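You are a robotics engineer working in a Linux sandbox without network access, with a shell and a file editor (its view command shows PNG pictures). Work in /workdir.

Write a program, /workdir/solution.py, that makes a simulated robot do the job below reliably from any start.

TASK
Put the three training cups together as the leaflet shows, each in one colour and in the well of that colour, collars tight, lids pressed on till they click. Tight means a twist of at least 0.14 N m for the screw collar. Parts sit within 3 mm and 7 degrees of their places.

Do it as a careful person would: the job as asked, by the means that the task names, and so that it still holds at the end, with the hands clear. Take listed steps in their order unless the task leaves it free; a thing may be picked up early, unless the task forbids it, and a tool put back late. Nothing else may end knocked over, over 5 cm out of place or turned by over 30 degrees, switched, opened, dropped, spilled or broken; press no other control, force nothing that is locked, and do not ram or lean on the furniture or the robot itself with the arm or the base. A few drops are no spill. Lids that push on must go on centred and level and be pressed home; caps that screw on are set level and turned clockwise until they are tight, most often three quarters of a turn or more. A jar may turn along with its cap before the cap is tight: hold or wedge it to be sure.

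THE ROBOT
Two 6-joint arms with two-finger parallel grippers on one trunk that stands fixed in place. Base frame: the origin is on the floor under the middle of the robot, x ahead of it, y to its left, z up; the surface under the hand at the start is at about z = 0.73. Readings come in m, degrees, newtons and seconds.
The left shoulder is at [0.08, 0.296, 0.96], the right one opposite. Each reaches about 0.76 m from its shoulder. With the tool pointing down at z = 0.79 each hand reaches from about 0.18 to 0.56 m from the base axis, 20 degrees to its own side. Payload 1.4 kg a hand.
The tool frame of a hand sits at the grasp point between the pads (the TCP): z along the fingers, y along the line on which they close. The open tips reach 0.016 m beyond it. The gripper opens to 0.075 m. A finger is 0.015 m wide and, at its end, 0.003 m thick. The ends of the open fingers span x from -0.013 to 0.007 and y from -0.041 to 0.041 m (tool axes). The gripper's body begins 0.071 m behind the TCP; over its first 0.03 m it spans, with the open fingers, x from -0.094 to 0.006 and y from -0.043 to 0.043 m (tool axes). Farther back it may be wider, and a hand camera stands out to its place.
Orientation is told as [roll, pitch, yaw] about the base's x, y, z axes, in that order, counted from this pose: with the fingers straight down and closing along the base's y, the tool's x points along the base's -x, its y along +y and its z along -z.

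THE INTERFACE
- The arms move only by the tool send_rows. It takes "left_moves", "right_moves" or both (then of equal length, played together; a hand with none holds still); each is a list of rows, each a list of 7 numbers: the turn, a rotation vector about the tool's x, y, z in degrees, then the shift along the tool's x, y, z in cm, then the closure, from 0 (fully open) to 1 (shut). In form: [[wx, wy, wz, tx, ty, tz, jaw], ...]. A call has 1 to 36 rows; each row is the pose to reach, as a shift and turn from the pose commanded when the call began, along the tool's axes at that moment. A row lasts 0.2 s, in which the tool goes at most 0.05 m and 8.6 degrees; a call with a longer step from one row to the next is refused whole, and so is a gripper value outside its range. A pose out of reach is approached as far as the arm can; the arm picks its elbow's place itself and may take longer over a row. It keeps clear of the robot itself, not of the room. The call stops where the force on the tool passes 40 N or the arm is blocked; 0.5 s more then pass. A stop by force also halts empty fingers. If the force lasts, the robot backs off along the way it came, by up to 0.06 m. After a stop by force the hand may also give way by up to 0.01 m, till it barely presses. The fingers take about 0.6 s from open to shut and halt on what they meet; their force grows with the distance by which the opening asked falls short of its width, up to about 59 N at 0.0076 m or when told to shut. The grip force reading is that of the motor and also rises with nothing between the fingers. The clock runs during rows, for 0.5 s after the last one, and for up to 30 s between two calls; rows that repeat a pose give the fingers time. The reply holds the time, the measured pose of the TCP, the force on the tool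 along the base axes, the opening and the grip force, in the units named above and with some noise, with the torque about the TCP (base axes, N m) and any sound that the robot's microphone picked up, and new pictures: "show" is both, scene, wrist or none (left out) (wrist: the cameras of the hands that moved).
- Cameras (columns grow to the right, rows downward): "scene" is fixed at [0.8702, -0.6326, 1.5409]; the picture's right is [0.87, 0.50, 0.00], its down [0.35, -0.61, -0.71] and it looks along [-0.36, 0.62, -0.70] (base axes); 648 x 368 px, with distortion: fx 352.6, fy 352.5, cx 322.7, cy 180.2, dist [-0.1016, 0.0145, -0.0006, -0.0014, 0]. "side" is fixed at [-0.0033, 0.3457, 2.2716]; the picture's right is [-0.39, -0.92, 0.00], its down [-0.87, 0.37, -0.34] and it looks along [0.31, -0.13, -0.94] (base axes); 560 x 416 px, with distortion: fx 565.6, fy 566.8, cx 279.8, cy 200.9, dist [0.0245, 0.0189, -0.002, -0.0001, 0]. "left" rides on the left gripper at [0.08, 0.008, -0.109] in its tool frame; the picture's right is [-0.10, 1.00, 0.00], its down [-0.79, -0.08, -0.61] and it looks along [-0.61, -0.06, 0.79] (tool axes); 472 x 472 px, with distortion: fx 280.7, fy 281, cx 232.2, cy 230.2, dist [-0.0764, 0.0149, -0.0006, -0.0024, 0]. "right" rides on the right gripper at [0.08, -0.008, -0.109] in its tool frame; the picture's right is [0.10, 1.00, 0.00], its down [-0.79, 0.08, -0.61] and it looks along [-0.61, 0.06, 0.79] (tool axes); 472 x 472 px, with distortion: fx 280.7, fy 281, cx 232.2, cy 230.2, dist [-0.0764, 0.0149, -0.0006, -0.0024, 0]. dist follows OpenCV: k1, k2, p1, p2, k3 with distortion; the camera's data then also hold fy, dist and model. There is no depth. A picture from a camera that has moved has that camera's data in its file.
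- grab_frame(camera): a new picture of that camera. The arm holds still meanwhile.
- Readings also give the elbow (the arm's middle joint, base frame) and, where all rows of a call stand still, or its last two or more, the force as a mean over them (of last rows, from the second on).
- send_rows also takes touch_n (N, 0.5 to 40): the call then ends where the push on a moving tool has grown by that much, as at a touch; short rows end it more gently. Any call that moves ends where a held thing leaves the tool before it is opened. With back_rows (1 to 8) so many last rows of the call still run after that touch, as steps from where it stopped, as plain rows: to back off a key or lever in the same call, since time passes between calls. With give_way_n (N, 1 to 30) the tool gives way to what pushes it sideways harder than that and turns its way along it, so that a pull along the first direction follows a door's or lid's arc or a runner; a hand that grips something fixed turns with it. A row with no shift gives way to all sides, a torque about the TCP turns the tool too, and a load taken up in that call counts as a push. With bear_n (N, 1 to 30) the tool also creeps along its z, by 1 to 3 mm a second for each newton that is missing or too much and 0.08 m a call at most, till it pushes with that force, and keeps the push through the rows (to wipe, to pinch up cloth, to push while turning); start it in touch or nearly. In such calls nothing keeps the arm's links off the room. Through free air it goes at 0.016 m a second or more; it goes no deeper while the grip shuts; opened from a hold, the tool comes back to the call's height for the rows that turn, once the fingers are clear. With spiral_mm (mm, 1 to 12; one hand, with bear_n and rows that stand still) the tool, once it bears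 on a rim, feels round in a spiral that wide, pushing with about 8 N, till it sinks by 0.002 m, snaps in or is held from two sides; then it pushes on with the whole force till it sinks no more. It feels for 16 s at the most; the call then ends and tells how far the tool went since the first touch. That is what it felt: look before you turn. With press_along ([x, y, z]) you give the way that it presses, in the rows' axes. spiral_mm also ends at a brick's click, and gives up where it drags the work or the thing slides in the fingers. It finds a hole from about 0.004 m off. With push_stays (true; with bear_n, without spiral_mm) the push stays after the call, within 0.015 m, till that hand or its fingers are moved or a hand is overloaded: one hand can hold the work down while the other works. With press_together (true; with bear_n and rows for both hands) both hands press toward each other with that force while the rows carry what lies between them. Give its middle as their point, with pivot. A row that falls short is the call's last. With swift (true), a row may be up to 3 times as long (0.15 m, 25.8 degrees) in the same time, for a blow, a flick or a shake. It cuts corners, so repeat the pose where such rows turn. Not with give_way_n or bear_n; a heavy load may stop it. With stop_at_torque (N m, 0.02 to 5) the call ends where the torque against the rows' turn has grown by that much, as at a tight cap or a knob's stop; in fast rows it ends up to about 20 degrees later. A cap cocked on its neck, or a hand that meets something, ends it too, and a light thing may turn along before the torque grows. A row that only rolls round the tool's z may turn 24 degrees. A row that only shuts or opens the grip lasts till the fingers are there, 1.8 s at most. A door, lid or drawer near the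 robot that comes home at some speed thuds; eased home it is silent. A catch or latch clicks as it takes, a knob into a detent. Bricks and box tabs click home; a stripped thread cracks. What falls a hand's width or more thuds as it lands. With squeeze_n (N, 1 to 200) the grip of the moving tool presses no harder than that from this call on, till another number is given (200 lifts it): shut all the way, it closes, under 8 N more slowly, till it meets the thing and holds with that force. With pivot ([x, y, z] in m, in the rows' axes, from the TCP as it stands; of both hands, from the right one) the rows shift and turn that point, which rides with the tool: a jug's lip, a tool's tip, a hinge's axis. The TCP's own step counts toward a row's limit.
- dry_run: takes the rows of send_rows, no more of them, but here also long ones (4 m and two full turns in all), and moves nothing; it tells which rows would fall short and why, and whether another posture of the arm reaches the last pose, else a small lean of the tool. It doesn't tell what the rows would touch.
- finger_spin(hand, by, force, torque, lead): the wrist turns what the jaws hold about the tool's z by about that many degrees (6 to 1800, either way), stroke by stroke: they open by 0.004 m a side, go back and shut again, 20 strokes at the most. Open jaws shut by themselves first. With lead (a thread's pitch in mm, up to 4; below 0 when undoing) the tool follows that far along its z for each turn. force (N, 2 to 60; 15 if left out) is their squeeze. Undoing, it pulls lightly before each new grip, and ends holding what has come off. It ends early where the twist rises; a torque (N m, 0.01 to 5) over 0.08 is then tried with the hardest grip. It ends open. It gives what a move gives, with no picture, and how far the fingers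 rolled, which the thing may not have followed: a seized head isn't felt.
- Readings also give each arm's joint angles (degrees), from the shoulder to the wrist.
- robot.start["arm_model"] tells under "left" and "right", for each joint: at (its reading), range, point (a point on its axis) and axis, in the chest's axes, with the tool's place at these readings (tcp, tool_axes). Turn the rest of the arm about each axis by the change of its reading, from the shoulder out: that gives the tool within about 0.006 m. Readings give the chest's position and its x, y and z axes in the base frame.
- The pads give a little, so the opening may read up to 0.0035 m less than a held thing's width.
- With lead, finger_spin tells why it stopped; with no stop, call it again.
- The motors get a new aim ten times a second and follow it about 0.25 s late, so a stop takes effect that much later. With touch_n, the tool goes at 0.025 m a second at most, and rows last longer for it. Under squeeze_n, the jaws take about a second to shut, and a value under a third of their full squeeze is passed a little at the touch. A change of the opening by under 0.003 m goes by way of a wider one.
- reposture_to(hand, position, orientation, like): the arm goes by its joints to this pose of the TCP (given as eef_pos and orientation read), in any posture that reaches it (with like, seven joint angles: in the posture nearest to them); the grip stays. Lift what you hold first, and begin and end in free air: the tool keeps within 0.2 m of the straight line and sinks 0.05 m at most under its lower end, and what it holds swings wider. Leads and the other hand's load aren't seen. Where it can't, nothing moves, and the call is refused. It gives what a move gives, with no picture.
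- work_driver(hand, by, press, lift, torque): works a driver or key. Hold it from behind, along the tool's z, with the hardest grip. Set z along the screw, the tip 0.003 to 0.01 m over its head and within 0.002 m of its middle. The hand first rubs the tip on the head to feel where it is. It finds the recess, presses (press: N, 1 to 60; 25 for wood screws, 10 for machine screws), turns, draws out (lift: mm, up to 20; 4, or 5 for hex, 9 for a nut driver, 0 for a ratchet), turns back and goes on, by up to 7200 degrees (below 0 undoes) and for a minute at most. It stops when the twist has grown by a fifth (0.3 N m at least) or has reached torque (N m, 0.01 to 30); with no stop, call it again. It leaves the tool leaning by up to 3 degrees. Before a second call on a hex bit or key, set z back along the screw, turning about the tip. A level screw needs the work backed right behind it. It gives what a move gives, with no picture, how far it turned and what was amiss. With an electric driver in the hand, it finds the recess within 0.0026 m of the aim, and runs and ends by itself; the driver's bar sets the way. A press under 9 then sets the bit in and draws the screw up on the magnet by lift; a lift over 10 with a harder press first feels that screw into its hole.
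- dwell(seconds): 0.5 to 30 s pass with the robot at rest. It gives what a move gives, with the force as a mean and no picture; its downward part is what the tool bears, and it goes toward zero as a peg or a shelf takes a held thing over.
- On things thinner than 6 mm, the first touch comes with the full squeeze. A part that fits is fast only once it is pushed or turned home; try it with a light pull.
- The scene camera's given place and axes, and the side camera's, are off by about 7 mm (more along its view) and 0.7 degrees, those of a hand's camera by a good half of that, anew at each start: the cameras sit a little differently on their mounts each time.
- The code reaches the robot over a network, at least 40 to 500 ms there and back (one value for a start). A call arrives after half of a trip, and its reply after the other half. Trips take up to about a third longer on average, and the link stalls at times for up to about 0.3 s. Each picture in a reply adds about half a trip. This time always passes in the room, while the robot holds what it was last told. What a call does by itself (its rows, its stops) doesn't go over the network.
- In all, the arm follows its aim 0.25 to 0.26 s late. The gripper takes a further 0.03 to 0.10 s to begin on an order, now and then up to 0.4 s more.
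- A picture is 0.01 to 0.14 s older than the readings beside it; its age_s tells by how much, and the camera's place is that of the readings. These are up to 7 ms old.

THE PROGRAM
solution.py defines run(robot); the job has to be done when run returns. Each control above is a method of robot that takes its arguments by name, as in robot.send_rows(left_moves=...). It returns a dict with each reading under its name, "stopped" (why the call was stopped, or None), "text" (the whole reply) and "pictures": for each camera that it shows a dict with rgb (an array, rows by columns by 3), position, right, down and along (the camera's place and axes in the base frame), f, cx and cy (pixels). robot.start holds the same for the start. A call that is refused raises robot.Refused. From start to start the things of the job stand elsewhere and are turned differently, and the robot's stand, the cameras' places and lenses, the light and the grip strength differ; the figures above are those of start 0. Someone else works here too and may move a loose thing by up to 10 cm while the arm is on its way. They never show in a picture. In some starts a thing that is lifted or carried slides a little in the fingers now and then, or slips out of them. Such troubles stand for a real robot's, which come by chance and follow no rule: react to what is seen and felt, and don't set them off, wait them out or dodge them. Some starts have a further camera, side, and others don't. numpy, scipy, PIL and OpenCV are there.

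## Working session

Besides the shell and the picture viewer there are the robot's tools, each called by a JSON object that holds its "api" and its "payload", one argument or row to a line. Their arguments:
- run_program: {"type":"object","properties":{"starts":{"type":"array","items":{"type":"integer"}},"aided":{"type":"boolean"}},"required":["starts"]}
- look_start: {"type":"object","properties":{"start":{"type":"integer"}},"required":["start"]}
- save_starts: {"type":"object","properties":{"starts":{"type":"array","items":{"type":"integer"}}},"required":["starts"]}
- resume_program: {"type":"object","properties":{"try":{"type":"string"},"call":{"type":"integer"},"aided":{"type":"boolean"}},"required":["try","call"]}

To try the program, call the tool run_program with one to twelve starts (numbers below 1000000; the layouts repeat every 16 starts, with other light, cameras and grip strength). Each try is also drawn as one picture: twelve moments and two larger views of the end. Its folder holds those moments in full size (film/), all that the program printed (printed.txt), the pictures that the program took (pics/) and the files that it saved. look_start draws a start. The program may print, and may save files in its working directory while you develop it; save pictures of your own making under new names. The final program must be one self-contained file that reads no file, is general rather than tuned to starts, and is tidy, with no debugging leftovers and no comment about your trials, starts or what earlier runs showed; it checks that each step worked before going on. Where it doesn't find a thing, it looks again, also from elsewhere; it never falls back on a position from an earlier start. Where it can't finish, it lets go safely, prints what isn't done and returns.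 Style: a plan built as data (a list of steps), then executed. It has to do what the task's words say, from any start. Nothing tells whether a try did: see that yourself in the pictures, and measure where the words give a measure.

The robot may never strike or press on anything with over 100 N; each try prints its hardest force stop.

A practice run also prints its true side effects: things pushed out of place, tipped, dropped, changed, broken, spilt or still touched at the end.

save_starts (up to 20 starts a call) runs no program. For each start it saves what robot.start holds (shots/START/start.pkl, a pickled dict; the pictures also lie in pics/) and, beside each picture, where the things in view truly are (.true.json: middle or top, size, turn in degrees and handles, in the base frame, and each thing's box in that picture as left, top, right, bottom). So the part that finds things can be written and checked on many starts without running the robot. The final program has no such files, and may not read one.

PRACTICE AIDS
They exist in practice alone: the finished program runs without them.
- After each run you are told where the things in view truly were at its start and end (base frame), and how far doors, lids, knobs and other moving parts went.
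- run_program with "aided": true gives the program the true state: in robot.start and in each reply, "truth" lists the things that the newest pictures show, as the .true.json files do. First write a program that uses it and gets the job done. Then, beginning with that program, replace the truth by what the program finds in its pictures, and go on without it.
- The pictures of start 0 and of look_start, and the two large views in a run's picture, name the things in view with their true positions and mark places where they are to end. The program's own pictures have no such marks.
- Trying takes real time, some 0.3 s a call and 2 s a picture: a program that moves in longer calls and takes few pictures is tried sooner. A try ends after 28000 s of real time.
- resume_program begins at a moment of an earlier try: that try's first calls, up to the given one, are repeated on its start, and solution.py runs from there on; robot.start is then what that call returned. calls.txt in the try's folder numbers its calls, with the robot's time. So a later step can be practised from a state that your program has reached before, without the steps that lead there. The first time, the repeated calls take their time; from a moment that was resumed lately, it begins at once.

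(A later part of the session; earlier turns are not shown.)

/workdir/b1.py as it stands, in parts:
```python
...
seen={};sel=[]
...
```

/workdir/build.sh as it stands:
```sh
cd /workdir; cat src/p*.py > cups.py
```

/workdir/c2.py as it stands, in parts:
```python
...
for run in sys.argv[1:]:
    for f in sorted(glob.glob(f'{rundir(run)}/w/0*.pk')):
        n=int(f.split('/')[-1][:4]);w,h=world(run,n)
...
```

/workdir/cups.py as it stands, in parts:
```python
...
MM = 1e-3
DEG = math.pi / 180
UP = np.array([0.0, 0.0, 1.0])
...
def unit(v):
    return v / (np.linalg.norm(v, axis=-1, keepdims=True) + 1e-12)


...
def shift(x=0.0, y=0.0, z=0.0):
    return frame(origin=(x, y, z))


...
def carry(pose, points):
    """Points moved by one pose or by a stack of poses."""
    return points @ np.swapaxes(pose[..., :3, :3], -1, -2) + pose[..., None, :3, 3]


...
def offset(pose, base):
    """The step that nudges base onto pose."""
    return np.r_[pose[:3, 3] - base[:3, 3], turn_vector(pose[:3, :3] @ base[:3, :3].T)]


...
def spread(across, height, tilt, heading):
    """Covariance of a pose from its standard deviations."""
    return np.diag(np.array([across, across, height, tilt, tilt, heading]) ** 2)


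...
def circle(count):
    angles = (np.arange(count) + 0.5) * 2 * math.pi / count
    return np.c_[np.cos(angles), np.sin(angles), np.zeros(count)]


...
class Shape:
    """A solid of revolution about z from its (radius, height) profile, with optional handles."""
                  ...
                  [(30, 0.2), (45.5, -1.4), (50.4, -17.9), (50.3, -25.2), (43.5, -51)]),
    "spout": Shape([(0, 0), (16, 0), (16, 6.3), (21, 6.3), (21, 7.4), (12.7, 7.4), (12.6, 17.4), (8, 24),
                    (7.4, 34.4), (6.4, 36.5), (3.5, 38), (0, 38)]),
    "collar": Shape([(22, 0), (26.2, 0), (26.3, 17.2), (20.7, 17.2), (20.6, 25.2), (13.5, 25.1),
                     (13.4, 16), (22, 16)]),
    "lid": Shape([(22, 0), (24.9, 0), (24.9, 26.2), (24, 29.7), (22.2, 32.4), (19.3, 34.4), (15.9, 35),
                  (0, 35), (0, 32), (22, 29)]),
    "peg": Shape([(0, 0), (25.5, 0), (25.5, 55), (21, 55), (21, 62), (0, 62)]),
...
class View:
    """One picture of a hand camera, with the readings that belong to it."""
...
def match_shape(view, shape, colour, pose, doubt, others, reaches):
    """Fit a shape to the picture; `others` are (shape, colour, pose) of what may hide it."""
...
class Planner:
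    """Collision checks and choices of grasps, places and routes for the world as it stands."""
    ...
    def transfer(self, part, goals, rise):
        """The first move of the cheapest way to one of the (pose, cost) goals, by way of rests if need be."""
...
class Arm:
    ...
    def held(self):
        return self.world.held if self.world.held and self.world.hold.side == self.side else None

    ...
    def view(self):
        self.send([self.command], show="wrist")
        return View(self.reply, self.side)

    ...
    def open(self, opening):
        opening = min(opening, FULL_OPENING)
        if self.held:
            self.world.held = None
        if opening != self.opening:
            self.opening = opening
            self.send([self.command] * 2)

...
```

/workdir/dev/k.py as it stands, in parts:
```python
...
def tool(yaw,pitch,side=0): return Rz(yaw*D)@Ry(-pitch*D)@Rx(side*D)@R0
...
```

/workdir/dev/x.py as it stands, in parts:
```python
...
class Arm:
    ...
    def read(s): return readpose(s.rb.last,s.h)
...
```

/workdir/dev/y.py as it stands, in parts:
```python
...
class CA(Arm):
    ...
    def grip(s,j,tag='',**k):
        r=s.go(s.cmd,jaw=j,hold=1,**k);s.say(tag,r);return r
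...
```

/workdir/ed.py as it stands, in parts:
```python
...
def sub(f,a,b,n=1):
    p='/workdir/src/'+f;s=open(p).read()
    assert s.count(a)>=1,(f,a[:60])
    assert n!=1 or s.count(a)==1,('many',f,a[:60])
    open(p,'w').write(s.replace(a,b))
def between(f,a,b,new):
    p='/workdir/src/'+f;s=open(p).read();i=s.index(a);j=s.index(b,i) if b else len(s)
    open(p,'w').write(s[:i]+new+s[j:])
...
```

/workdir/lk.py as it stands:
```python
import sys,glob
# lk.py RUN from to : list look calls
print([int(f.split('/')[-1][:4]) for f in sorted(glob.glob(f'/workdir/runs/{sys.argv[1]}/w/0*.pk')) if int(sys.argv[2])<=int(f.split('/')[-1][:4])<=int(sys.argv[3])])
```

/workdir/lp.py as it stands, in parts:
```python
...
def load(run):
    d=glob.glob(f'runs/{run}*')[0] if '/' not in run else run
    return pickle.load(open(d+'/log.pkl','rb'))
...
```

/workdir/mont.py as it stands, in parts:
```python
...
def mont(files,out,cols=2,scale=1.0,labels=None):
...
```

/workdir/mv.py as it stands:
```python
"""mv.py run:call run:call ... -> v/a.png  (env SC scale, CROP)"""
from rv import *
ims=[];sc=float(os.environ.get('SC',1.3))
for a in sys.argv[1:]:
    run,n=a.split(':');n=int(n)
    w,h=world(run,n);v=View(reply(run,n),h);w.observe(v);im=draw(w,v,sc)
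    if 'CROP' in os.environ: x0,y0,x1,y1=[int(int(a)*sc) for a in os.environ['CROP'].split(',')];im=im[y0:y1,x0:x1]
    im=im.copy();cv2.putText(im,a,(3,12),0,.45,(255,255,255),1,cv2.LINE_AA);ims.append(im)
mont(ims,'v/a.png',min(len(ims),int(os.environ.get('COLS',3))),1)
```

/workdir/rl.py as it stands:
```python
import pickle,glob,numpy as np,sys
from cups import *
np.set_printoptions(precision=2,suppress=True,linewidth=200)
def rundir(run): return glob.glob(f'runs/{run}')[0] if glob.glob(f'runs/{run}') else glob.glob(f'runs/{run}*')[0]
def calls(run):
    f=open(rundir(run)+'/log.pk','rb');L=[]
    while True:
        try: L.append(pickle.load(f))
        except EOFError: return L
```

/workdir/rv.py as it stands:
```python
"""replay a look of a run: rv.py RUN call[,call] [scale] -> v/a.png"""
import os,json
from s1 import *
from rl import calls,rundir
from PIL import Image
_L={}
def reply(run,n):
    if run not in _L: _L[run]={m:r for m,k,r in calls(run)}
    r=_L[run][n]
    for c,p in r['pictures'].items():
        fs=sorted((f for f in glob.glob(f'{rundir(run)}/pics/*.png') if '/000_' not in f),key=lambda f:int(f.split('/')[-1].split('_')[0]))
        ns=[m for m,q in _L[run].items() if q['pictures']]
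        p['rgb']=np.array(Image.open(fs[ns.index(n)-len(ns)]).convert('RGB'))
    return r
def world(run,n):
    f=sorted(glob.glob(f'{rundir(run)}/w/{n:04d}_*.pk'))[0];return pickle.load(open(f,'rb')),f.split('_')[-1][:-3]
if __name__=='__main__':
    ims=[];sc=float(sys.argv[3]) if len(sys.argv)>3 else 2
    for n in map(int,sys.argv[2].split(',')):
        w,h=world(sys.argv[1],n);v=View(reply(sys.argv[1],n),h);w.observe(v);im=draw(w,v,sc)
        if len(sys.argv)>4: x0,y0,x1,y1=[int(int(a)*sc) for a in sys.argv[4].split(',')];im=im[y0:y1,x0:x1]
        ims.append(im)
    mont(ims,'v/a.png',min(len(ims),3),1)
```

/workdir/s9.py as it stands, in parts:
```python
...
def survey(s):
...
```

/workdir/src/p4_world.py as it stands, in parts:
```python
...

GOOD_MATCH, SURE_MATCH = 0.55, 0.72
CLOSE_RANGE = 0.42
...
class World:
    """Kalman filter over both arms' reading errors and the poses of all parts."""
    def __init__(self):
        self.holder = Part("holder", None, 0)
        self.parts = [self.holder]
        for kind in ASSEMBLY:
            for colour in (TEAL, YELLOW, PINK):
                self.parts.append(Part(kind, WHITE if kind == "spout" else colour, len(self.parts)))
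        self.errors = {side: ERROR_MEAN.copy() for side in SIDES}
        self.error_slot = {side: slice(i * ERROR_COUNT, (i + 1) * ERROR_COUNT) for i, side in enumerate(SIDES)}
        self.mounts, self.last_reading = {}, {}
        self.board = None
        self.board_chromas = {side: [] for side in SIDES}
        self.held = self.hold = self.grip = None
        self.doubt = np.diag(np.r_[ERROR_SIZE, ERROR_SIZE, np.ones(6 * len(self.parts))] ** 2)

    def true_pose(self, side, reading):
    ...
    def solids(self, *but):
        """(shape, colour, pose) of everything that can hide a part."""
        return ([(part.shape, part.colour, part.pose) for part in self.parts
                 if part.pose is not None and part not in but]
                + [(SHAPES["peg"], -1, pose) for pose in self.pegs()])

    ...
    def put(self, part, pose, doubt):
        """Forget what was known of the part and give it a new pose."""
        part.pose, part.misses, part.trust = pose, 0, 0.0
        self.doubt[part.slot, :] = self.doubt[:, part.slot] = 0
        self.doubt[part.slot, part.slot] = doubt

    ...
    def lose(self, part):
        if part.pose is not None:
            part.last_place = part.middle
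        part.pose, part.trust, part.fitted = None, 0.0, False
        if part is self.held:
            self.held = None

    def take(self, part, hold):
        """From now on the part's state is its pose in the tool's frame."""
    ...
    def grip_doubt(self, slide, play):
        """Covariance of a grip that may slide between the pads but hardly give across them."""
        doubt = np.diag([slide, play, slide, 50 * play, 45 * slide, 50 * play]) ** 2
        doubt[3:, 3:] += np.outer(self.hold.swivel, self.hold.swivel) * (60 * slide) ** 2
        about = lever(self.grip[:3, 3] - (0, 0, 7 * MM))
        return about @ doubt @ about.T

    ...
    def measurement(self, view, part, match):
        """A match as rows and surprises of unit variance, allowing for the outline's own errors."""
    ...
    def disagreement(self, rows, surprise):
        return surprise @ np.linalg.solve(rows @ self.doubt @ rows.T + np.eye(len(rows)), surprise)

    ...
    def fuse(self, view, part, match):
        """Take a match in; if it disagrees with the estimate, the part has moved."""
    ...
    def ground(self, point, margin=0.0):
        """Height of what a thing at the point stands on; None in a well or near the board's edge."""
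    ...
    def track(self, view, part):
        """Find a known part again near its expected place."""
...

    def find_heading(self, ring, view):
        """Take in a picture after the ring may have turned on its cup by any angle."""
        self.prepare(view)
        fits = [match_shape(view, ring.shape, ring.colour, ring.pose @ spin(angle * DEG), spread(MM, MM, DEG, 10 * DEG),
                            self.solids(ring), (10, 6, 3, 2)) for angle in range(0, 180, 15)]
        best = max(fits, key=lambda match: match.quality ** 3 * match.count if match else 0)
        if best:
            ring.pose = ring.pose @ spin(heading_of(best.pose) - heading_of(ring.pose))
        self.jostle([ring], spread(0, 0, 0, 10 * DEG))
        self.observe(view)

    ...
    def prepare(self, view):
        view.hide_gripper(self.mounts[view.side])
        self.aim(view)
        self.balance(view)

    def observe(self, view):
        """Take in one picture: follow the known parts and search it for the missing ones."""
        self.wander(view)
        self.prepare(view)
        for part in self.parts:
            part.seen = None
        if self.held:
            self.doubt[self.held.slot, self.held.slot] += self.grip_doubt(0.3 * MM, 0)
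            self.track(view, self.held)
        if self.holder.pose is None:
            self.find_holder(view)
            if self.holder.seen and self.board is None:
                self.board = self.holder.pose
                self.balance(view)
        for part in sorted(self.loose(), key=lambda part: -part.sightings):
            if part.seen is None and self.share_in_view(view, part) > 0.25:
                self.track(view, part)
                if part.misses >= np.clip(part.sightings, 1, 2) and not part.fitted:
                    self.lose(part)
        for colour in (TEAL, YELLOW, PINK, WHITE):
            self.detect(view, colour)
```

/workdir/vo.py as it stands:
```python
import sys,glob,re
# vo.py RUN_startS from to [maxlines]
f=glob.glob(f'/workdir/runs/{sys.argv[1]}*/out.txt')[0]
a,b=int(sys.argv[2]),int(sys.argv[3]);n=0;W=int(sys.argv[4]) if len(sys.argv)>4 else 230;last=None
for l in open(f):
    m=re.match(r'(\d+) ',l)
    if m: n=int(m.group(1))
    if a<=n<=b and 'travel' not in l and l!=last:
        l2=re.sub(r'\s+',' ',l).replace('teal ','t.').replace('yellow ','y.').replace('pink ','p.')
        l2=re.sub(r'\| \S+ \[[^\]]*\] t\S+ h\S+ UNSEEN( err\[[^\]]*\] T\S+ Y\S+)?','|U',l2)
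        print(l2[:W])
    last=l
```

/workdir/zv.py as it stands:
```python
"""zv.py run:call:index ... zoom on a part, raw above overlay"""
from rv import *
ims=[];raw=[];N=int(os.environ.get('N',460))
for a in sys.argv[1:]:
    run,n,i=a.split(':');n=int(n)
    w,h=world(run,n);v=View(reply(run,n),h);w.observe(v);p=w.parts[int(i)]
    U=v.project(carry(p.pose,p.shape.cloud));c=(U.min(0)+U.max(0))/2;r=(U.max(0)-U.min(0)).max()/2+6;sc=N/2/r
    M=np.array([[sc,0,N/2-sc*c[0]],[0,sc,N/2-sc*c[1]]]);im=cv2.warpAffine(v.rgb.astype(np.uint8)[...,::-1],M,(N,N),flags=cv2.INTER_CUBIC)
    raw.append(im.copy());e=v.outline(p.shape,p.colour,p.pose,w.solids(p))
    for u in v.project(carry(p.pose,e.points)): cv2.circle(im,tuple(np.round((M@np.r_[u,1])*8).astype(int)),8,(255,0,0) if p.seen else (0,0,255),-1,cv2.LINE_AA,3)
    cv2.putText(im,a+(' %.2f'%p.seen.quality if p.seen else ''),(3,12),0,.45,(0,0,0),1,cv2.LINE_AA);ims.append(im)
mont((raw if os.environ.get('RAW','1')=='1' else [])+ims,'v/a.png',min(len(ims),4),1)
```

```bash
cd /workdir && cat ed.py
python3 - <<'EOF'
from ed import *
sub(S,'''    "spout": Shape([(0, 0), (16, 0), (16, 6.3), (21, 6.3), (21, 7.4), (12.7, 7.4), (12.6, 17.4), (8, 24),
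                    (7.4, 34.4), (6.4, 36.5), (3.5, 38), (0, 38)]),
    "collar": Shape([(22, 0), (26.2, 0), (26.3, 17.2), (20.7, 17.2), (20.6, 25.2), (13.5, 25.1),
                     (13.4, 16), (22, 16)]),
    "lid": Shape([(22, 0), (24.9, 0), (24.9, 26.2), (24, 29.7), (22.2, 32.4), (19.3, 34.4), (15.9, 35),
                  (0, 35), (0, 32), (22, 29)]),''','''    "spout": Shape([(0, 0), (16.6, 0), (17.6, 1.3), (17.6, 6), (20.8, 6), (21, 8), (12.5, 8), (12.5, 19),
                    (8.1, 25.4), (7.5, 35.3), (6.5, 36.9), (5, 37.9), (0, 38)]),
    "collar": Shape([(22.8, 0), (26.5, 0), (26.5, 17.1), (25.7, 18.2), (21.6, 18.1), (21.5, 23.6), (20.2, 25),
                     (13.8, 24.9), (13.5, 15.6), (22.8, 15.6)]),
    "lid": Shape([(22, 0), (24.9, 0), (24.9, 25.9), (23.9, 29.8), (22.2, 32.4), (19.2, 34.6), (15.9, 35.1),
                  (0, 35.1), (0, 32), (22, 29)]),''')
sub(W,'''        self.held = self.hold = self.grip = None
''','''        self.held = self.hold = self.grip = None
        self.downhill = UP
''')
sub(W,'''        if part is self.held:
            if self.disagreement(*self.measurement(view, part, match)) > 25:
                self.put(part, part.pose, self.grip_doubt(10 * MM, 0.5 * MM))
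''','''        if part is self.held:
            if self.disagreement(*self.measurement(view, part, match)) > 25:
                self.put(part, part.pose, self.grip_doubt(4 * MM, 0.5 * MM))
''')
sub(W,'''    def find_heading(self''','''    def follow_grip(self, view):
        """Find the held part again: where it was, or else slid down some way between the pads."""
        part, axes, others = self.held, np.kron(np.eye(2), view.tool[:3, :3]), self.solids(self.held)

        def fit(grip, doubt, reaches):
            match = match_shape(view, part.shape, part.colour, view.tool @ grip, axes @ doubt @ axes.T, others, reaches)
            return match.quality if match and match.count > 30 else 0, grip, doubt, match

        self.doubt[part.slot, part.slot] += self.grip_doubt(0.3 * MM, 0)
        quality, _, _, match = fit(self.grip, self.doubt[part.slot, part.slot] + spread(MM, MM, DEG, 3 * DEG), (6, 4, 2))
        before, self.downhill = self.downhill, unit(-view.tool[2, :3] * (1, 0, 1))
        if quality < SURE_MATCH:
            ways = [self.downhill] + [before, unit(before + self.downhill)] * bool(before @ self.downhill < 0.95)
            fits = [fit(shift(*way * slide) @ self.grip, self.grip_doubt(1.5 * MM, 0.4 * MM)
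                        + (2 * MM) ** 2 * np.pad(np.outer(way, way), (0, 3)), (8, 5, 3, 2))
                    for way in ways for slide in np.arange(3, 28, 3) * MM]
            best = max(fits, key=lambda entry: entry[0])
            if best[0] > max(quality + 0.12, GOOD_MATCH):
                quality, self.grip, doubt, match = best
                self.put(part, view.tool @ self.grip, doubt)
        if quality > FAIR_MATCH:
            self.fuse(view, part, match)

    def find_heading(self''')
sub(W,'''            self.doubt[self.held.slot, self.held.slot] += self.grip_doubt(0.3 * MM, 0)
            self.track(view, self.held)
''','''            self.follow_grip(view)
''')
sub(W,'''GOOD_MATCH, SURE_MATCH = 0.55, 0.72''','''FAIR_MATCH, GOOD_MATCH, SURE_MATCH = 0.42, 0.55, 0.72''')
EOF
sh build.sh; export OMP_NUM_THREADS=1 OPENBLAS_NUM_THREADS=1; cat > h2.py <<'EOF'
from rv import *
for run in sys.argv[1:]:
    last=None
    for f in sorted(glob.glob(f'{rundir(run)}/w/0*.pk')):
        n=int(f.split('/')[-1][:4]);w,h=world(run,n)
        if not(w.held and w.hold.side==h): continue
        v=View(reply(run,n),h);w.prepare(v);p=w.held;p.seen=None;g=w.grip.copy()
        if not hasattr(w,'downhill'): w.downhill=unit(-v.tool[2,:3]*(1,0,1))
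        w.follow_grip(v);o=offset(w.grip,g)
        key=(str(p),bool(p.seen),round(np.linalg.norm(o[:3])/.002))
        if key!=last and (not p.seen or np.linalg.norm(o[:3])>.0025 or p.seen.quality<.5): print(run[4:],n,p,p.seen and '%.2f/%d'%(p.seen.quality,p.seen.count),np.round(o[:3]*1000,1),np.round(o[3:]/DEG))
        last=key
EOF
(python3 h2.py 023_start0 023_start1 > o1.txt & python3 h2.py 023_start3 023_start6 023_start9 > o2.txt; wait); cat o1.txt o2.txt; python3 s1.py 17,20,21,23,24,25,26,28,29,30
```

```text
import sys
def sub(f,a,b,n=1):
    p='/workdir/src/'+f;s=open(p).read()
    assert s.count(a)>=1,(f,a[:60])
    assert n!=1 or s.count(a)==1,('many',f,a[:60])
    open(p,'w').write(s.replace(a,b))
def between(f,a,b,new):
    p='/workdir/src/'+f;s=open(p).read();i=s.index(a);j=s.index(b,i) if b else len(s)
    open(p,'w').write(s[:i]+new+s[j:])
G,S,V,W,P,X='p1_geo.py','p2_shapes.py','p3_vision.py','p4_world.py','p5_plan.py','p6_exec.py'
start0 199 spout 0.80/88 [-3.8  0.2  1.9] [ 0. -7.  1.]
start0 592 teal lid 0.68/64 [ 4.6 -0.1  7.4] [ 0. -1.  0.]
start1 82 pink cup 0.74/142 [ 7.5 -0.  10.5] [ 1. -0.  2.]
start1 86 pink cup 0.73/120 [ 7.5  0.  10.6] [2. 0. 3.]
start1 88 pink cup 0.73/118 [ 7.9  0.1 10.3] [3. 0. 3.]
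start1 91 pink cup 0.71/140 [ 7.3 -0.1 10.8] [-0. -0. -1.]
start1 93 pink cup 0.70/124 [ 8.5 -0.1  9.6] [-0.  0. -1.]
start1 104 pink cup 0.68/138 [ 7.1 -0.  10.9] [ 2. -0.  2.]
start1 106 pink cup 0.69/122 [9.2 0.1 8.9] [4. 0. 5.]
start1 113 pink cup 0.70/127 [ 7.3 -0.2 10.8] [-1. -0. -2.]
start3 237 spout 0.67/105 [-2.7  0.2  2. ] [-1. -1. -1.]
start6 107 yellow ring None [0. 0. 0.] [0. 0. 0.]
start6 141 yellow ring 0.72/34 [-0.3  4.7  1.5] [-3. -0. -4.]
start6 163 pink ring 0.85/148 [ 3.6 -0.   4.9] [ 0.  1. -0.]
start6 450 teal lid 0.86/72 [12.1  0.1 15.7] [-1. -2. -1.]
start9 158 spout None [0. 0. 0.] [0. 0. 0.]
start9 160 spout 0.80/113 [-3.3  0.1  1.9] [-2. -1. -3.]
start9 177 spout 0.55/107 [-4.5 -0.1 -0. ] [ 3. -3.  5.]
start9 331 yellow collar 0.81/96 [ 5.1 -0.1  6.8] [ 0. -3.  0.]
17 10.9s rms [0.7 0.9 1. ] []
20 9.0s rms [0.7 1.1 1. ] []
21 7.9s rms [0.6 0.8 1.1] ['teal lid [ 0.9 -1.4 -2.9] t-2 n2']
23 7.6s rms [2.7 2.6 2.9] ['MISSING spout', 'pink cup [ 5.3  9.1 -9.6] t5 n1', 'pink lid [ 7.9  0.1 -5.4] t-14 n5']
24 9.3s rms [1.6 1.3 3.5] ['teal cup [-0.1  2.5 -2.4] t3 n2', 'spout [-5.8 -3.2 12.8] t-5 n1']
25 6.9s rms [0.7 1.2 0.9] []
26 8.3s rms [0.8 1.3 0.6] ['teal lid [-0.6 -2.2  1.7] t9 n6']
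28 8.6s rms [0.7 1.2 1. ] []
29 8.5s rms [0.7 1.4 0.7] []
30 9.7s rms [0.8 1.2 0.8] []
```

```bash
cd /workdir && grep -n "follow_grip\|FAIR_MATCH" src/*.py | head; export OMP_NUM_THREADS=1 OPENBLAS_NUM_THREADS=1; python3 zv.py 023_start9:177:9 023_start9:158:8 023_start3:237:9 023_start9:160:8; python3 vo.py 023_start9 151 162 230
```

```text
src/p4_world.py:4:FAIR_MATCH, GOOD_MATCH, SURE_MATCH = 0.42, 0.55, 0.72
src/p4_world.py:269:    def follow_grip(self, view):
src/p4_world.py:289:        if quality > FAIR_MATCH:
src/p4_world.py:418:            self.follow_grip(view)
151 362s look l | spout [457.5 235.9 841.4] t0.4 h27 q0.76/111 err[2.4 0.9 1.4] T0 Y107.0 | t.cup [459.1 235.2 748.3] t0.2 h-60 q0.80/38 err[3.3 1.2 0.3] T0 Y150.0 
151 362s ===== 8 put a spout on the y.cup real 412 cpu 26 
151 362s plan spout [437.3 -152.2 741.4] t0.1 h-62 UNSEEN err[3.3 -1.2 0.4] T0 Y-69.0 l [432.8 -147.5 779.9] q[19 92 3] d0.462 lean35 b35 w16 c0.2 -> False 
154 369s look l | spout [437.4 -152.2 741.4] t0.1 h-62 q0.70/128 err[3.4 -1.1 0.4] T0 Y-69.0 |U 
155 373s creep [0.2 0.4 0.8] [0.0 -0.1 -0.0] F [-0.6, 0.0, 0.4] 
156 376s closed 14.5 
158 379s look l |U |U grip [0.0 0.0 0.0] [0.0 0.0 0.0] w14.6 
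158 379s placing l [455.9 141.8 882.6] q[16 94 6] d0.338 lean35 
160 385s look l | spout [459.5 138.8 868.2] t12.0 h-29 q0.69/110 err[-0.1 2.7 1.7] T11 Y-37.0 | y.cup [458.0 141.5 748.5] t0.2 h-32 q0.75/72 err[2.9 1.4 0.5] T0 Y5.0 grip [-2.7 0.2 0.5] [-1.2 -2.3 -1.5] w14.6 
161 388s creep [0.3 -0.5 -0.9] [-0.1 0.0 -0.0] F [-0.2, -0.5, 0.6] 
162 389s look l | spout [458.4 140.0 859.4] t12.0 h-31 q0.69/111 err[0.4 1.9 1.0] T11 Y-39.0 | y.cup [457.9 141.5 748.5] t0.2 h-32 q0.79/60 err[2.8 1.4 0.5] T0 Y5.0 grip [-2.9 0.2 0.9] [-0.7 -2.1 -1.0] w14.6 Traceback (most recent call last):
  File "/workdir/zv.py", line 6, in <module>
    w,h=world(run,n);v=View(reply(run,n),h);w.observe(v);p=w.parts[int(i)]
                                            ~~~~~~~~~^^^
  File "/workdir/cups.py", line 1142, in observe
    self.follow_grip(view)
    ~~~~~~~~~~~~~~~~^^^^^^
  File "/workdir/cups.py", line 1003, in follow_grip
    before, self.downhill = self.downhill, unit(-view.tool[2, :3] * (1, 0, 1))
                            ^^^^^^^^^^^^^
AttributeError: 'World' object has no attribute 'downhill'
```

View /workdir/v/a.png

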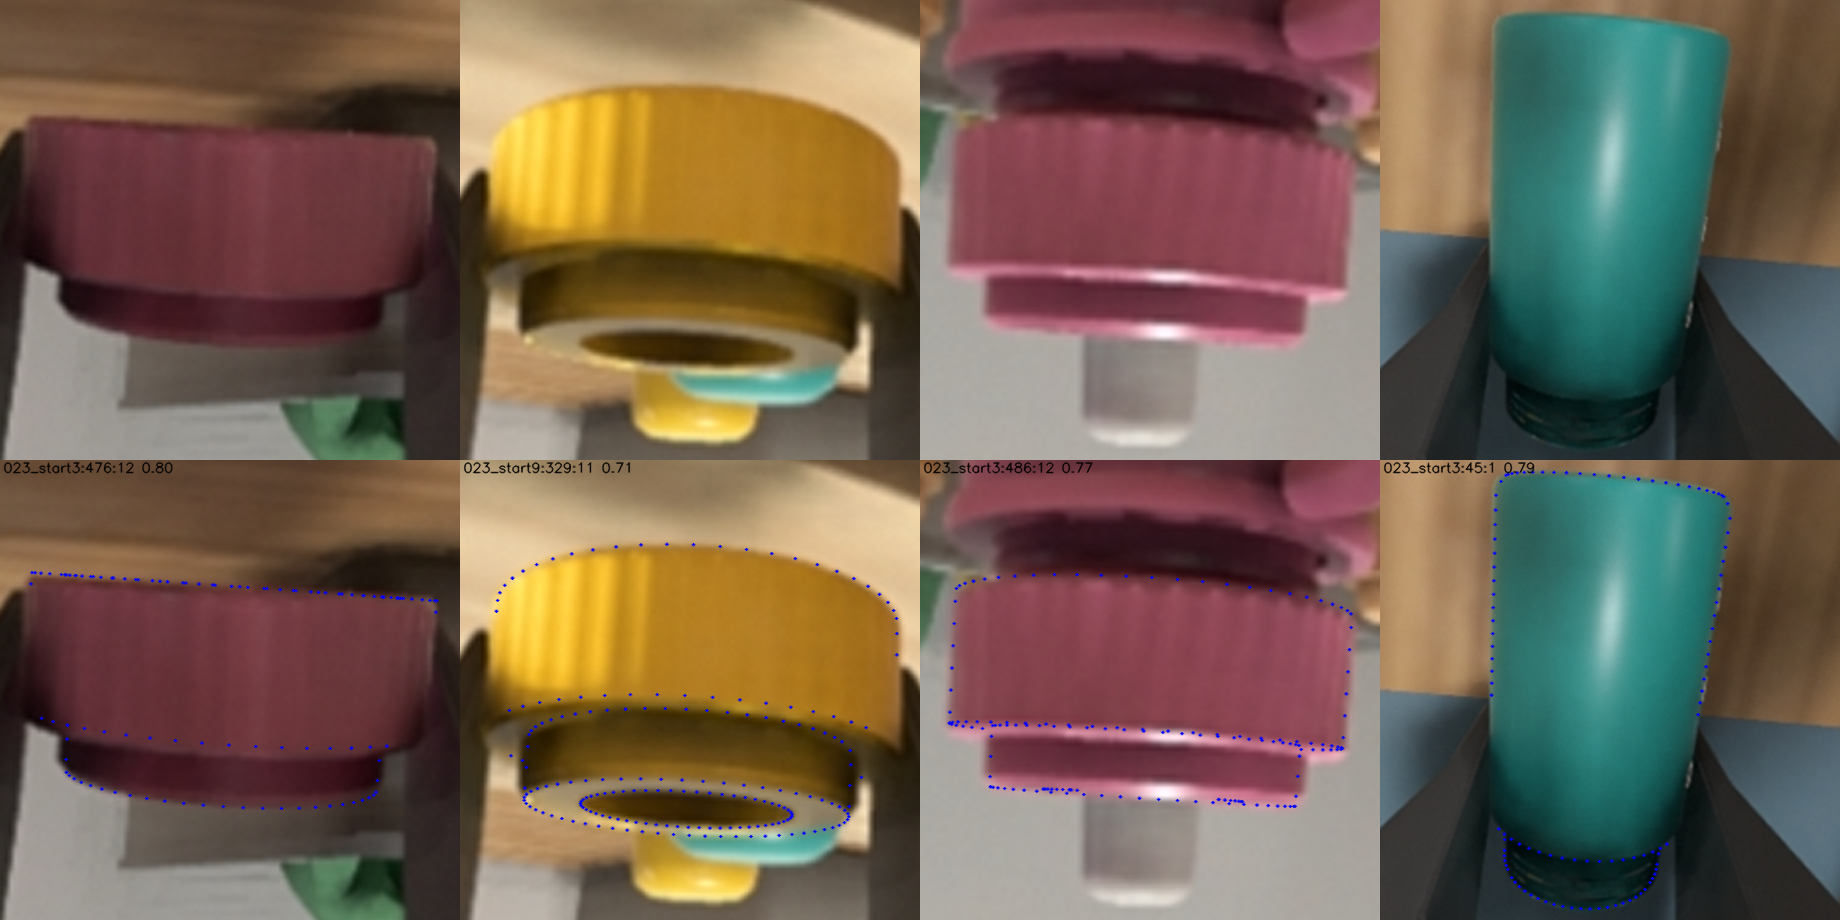

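```bash
cd /workdir && export OMP_NUM_THREADS=1 OPENBLAS_NUM_THREADS=1; python3 - <<'EOF'
s=open('rv.py').read()
s=s.replace("return pickle.load(open(f,'rb')),f.split('_')[-1][:-3]","w=pickle.load(open(f,'rb'))\n    for k,x in World().__dict__.items(): w.__dict__.setdefault(k,x)\n    return w,f.split('_')[-1][:-3]")
open('rv.py','w').write(s)
EOF
python3 zv.py 023_start9:177:9 023_start9:158:8 023_start3:237:9 023_start9:160:8
```

```text
(no output)
```

View /workdir/v/a.png

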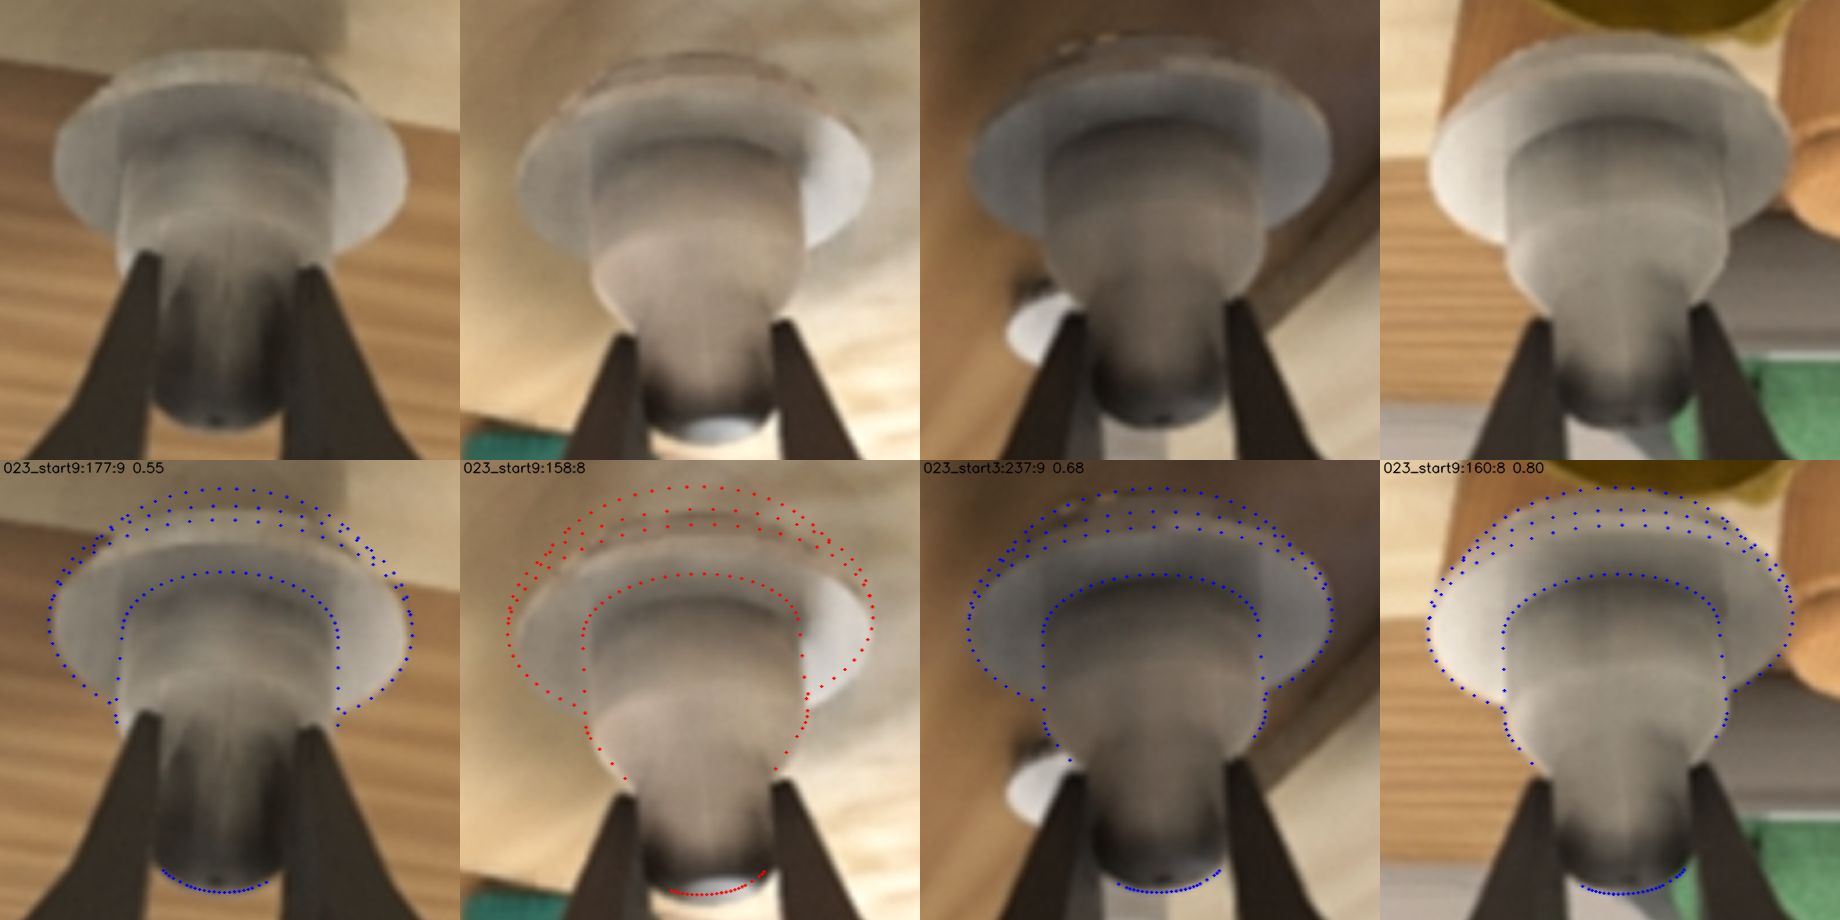

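```bash
cd /workdir && export OMP_NUM_THREADS=1 OPENBLAS_NUM_THREADS=1; python3 - <<'EOF'
from ed import *
between(W,'''        if quality < SURE_MATCH:
            ways = [self.downhill]''','''        if quality > FAIR_MATCH:''','''        if quality < SURE_MATCH + 0.05:
            ways = [self.downhill] + [before, unit(before + self.downhill)] * bool(before @ self.downhill < 0.95)
            slides = [*2.5 * MM * circle(6)[:, [0, 2, 1]], *(way * length * MM for way in ways for length in range(3, 28, 3))]
            fits = [fit(shift(*slide) @ self.grip, self.grip_doubt(1.5 * MM, 0.4 * MM)
                        + 0.04 * np.pad(np.outer(slide, slide), (0, 3)), (6, 4, 3, 2)) for slide in slides]
            scores = [entry[0] - min(15 * np.linalg.norm(slide), 0.12) for entry, slide in zip(fits, slides)]
            if max(scores) > max(quality, FAIR_MATCH):
                quality, self.grip, doubt, match = fits[np.argmax(scores)]
                self.put(part, view.tool @ self.grip, doubt)
''')
EOF
sh build.sh; (time python3 h2.py 023_start0 023_start1 > o1.txt & python3 h2.py 023_start3 023_start6 023_start9 > o2.txt; wait); cat o1.txt o2.txt | grep -v 'pink cup'
```

```text
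start0 199 spout 0.80/88 [-3.8  0.2  1.9] [ 0. -7.  1.]
start0 592 teal lid 0.68/62 [ 4.4 -0.1  7.5] [ 0. -1.  0.]
start3 237 spout 0.67/105 [-2.7  0.2  2. ] [-1. -1. -1.]
start6 105 yellow ring 0.60/30 [-1.8  1.5  2.7] [ 0. -1. -2.]
start6 107 yellow ring None [0. 0. 0.] [0. 0. 0.]
start6 118 yellow ring 0.60/41 [ 1.  -6.2 -0.8] [2. 3. 6.]
start6 120 yellow ring None [0. 0. 0.] [0. 0. 0.]
start6 125 yellow ring 0.53/40 [ 1.1 -6.1 -1. ] [2. 3. 6.]
start6 129 yellow ring None [0. 0. 0.] [0. 0. 0.]
start6 132 yellow ring 0.47/30 [1.  0.8 0.3] [-0. -1. -1.]
start6 134 yellow ring None [0. 0. 0.] [0. 0. 0.]
start6 136 yellow ring 0.61/32 [ 0.9 -5.8 -0.7] [2. 3. 6.]
start6 138 yellow ring None [0. 0. 0.] [0. 0. 0.]
start6 141 yellow ring 0.79/30 [-0.3  4.9  1.5] [-3. -0. -4.]
start6 163 pink ring 0.79/146 [ 3.9 -0.1  4.2] [ 0.  0. -0.]
start6 450 teal lid 0.86/72 [12.2  0.1 15.6] [-1. -2. -1.]
start9 158 spout None [0. 0. 0.] [0. 0. 0.]
start9 160 spout 0.80/113 [-3.3  0.1  1.9] [-2. -1. -3.]
start9 177 spout 0.74/107 [-6.9  0.2  3.1] [-3. -1. -4.]
start9 331 yellow collar 0.82/97 [ 4.2 -0.   8. ] [-1. -3. -2.]
start9 333 yellow collar 0.79/97 [4.4 0.1 7.8] [-2. -3. -3.]
real	1m53.245s
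user	1m49.786s
sys	0m2.039s
```

```bash
cd /workdir && cat s9.py; cat tr.py | head -30; ls shots
```

```text
from s1 import *
def survey(s):
    f=f'lab/w{s}.pk'
    import os
    if os.path.exists(f): return pickle.load(open(f,'rb'))
    L=load('018_start'+s);w=World()
    R=[(i,r,h) for i,(n,k,r) in enumerate(L[:16]) for h in SIDES if h in r.get('pictures',{})]
    for h in SIDES: w.mounts[h],q=find_mount(View(L[0][2],h))
    for i,r,h in R[2:]+R[:2]: w.observe(View(r,h))
    pickle.dump(w,open(f,'wb'));return w
SEAT={'cup':0,'ring':.080,'spout':.092,'collar':.091,'lid':.1095}
def desc(side,M):
    q,d=joints(side,M);return f'{side[0]} q{np.round(q[3:]/DEG).astype(int)} d{d:.3f} lean{math.acos(-M[2,2])/DEG:.0f}'
def beta(g): return round(math.atan2(-g[2,0],-g[2,2])/DEG)
if __name__=='__main__':
  t0=time.time();print({k:len(grasps(k).cost) for k in ASSEMBLY},len(hand_points(.07)),time.time()-t0)
  for s in sys.argv[1].split(','):
    w=survey(s);print('==',s);T0=time.time()
    for p in w.parts[1:]:
        if p.pose is None: continue
        c=(p.index-1)%3;seat=w.well(c)@shift(z=SEAT[p.kind])
        goals=[(seat@spin(a*DEG),0 if abs(a-90)<20 else 4) for a in range(0,180,15)] if p.kind=='ring' else [(seat,0)]
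        for n in range(4):
            t0=time.time()
            try: side,g,place,cost=Planner(w,p).transfer(p,goals,.05)
            except Trouble as e: print('  FAIL',e,np.round(p.pose[:3,3],3),round(tilt_of(p.pose)/DEG));break
            done=any(place is x for x,_ in goals)
            if cost>4 or n: print('  ',p,np.round(p.pose[:3,3],3),'t%.0f'%(tilt_of(p.pose)/DEG),desc(side,p.pose@g.pose),'b%.0f'%(math.acos(-g.pose[2,2])/DEG),'w%.0f'%(g.width*1000),'c%.1f'%cost,'goal' if done else np.round(place[:3,3],2),'%.1fs'%(time.time()-t0))
            p.pose=place if done or p.kind in('ring','cup') else shift(*place[:2,3],w.ground(place[:3,3]))
            if done: p.pose=seat@spin(math.pi/2);break
    t0=time.time()
    for c in range(3):
        co=w.parts[10+c];o=Planner(w,co,*w.parts[13:]).stroke(w.well(c)@shift(z=.0995),120);print('  stroke',o[0],np.round(np.array(o[1:])/DEG),end='')
    print(' %.1fs total %.0fs'%(time.time()-t0,time.time()-T0))
import json,glob,pickle
def truth(s):
    T={}
    for f in glob.glob(f'shots/{s}/pics/*.true.json'):
        for t in json.load(open(f))['things']:
            T[(t['name'],tuple(t['centre']))]=t
    return sorted(T.values(),key=lambda t:t['name'])
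if __name__=='__main__':
  for s in range(16):
    d=pickle.load(open(f'shots/{s}/start.pkl','rb'))
    print('==',s,d['left_eef_pos'],d['right_eef_pos'],d['chest position'],d['chest axes'][0],[c for c in ('scene','side') if c in d or c in d.get('pictures',{})], d['pictures']['scene']['position'])
    l={}
    for t in truth(s):
        l.setdefault(t['name'],[]).append('(%.3f %.3f %.3f y%d t%d)'%(*t['centre'],t['yaw'],t['tilt']))
    for k,v in l.items(): print('  ',k[:14].ljust(14),*v)
0
1
10
11
12
13
14
15
2
3
4
5
6
7
8
9
```

```bash
cd /workdir && export OMP_NUM_THREADS=1 OPENBLAS_NUM_THREADS=1; rm -f lab/w*.pk; python3 - <<'EOF'
s=open('s9.py').read()
s=s.replace("done=any(place is x for x,_ in goals)","done=place is None")
s=s.replace("p.pose=place if done or p.kind in('ring','cup') else shift(*place[:2,3],w.ground(place[:3,3]))","if not done: p.pose=place if p.kind in('ring','cup') else shift(*place[:2,3],w.ground(place[:3,3]))")
s=s.replace("transfer(p,goals,.05)","transfer(p,goals,SEATS[p.kind].clear+.01)")
open('s9.py','w').write(s)
EOF
(python3 s9.py 17,20,21,23,24 > o1.txt & python3 s9.py 25,26,28,29,30 > o2.txt; wait); cat o1.txt o2.txt | grep -v stroke | cut -c1-150
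```

```text
{'cup': 72, 'ring': 1713, 'spout': 72, 'collar': 144, 'lid': 144} 300 1.1411194801330566
== 17
   yellow cup [0.375 0.346 0.758] t90 l q[ 39  87 -11] d0.321 lean11 b100 w52 c9.3 [ 0.31 -0.05  0.76] 0.9s
   yellow cup [ 0.31  -0.049  0.756] t90 r q[ 66  98 -31] d0.469 lean15 b75 w52 c2.1 goal 0.1s
== 20
   pink ring [0.694 0.088 0.758] t71 l q[ 38  94 -25] d0.516 lean42 b90 w4 c21.1 [0.31 0.28 0.76] 9.0s
   pink ring [0.311 0.281 0.755] t65 r q[52 96 99] d0.499 lean14 b60 w8 c9.4 goal 5.7s
== 21
   teal cup [0.382 0.192 0.755] t90 r q[  30   99 -112] d0.445 lean19 b75 w52 c4.9 goal 0.1s
== 23
== 24
   teal cup [0.377 0.409 0.756] t93 l q[ 10  85 -32] d0.248 lean13 b80 w52 c9.3 [ 0.33 -0.23  0.76] 1.0s
   teal cup [ 0.33  -0.229  0.756] t90 r q[ 63 117 -37] d0.407 lean40 b50 w52 c1.0 goal 0.2s
{'cup': 72, 'ring': 1713, 'spout': 72, 'collar': 144, 'lid': 144} 300 1.1700756549835205
== 25
== 26
  FAIL there is no way to take the teal ring from where it lies [ 0.659 -0.047  0.767] 64
   pink ring [0.578 0.145 0.767] t65 l q[56 80 32] d0.500 lean14 b60 w8 c12.0 goal 4.9s
== 28
  FAIL there is no way to take the spout from where it lies [ 0.691 -0.011  0.737] 22
== 29
  FAIL there is no way to take the pink ring from where it lies [0.566 0.086 0.767] 64
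== 30
   pink ring [0.731 0.221 0.79 ] t7 l q[22 91 -7] d0.507 lean47 b50 w56 c4.3 goal 0.4s
  FAIL there is no way to take the teal collar from where it lies [ 0.735 -0.124  0.74 ] 24
```

```bash
cd /workdir && export OMP_NUM_THREADS=1 OPENBLAS_NUM_THREADS=1; cat > tv.py <<'EOF'
from s9 import *
COL={0:(140,140,0),1:(0,190,230),2:(150,90,230),3:(130,130,130),None:(60,100,150)}
def top(w,sc=900,label=''):
    im=np.full((int(.6*sc),int(1.05*sc),3),255,np.uint8)
    def px(P): P=np.atleast_2d(P);return np.c_[(.52-P[:,1])*sc,(.82-P[:,0])*sc].astype(int)
    for lo,hi in Planner(w).boxes[1:]: cv2.rectangle(im,tuple(px(np.clip(lo,-1,1))[0]),tuple(px(np.clip(hi,-1,1))[0]),(0,0,0),1)
    for sh,c,pose in w.solids():
        P=carry(pose,sh.cloud)
        for u,z in zip(px(P),P[:,2]): cv2.circle(im,tuple(u),1,tuple(float(a) for a in np.array(COL.get(c,(60,100,150)))*np.clip(.4+(z-.735)/.06,.4,1)),-1)
    cv2.putText(im,label,(5,15),0,.5,(0,0,0));return im
if __name__=='__main__': mont([top(survey(s),label=s) for s in sys.argv[1].split(',')],'v/a.png',2,1)
EOF
python3 tv.py 26,28,29,30
```

```text
(no output)
```

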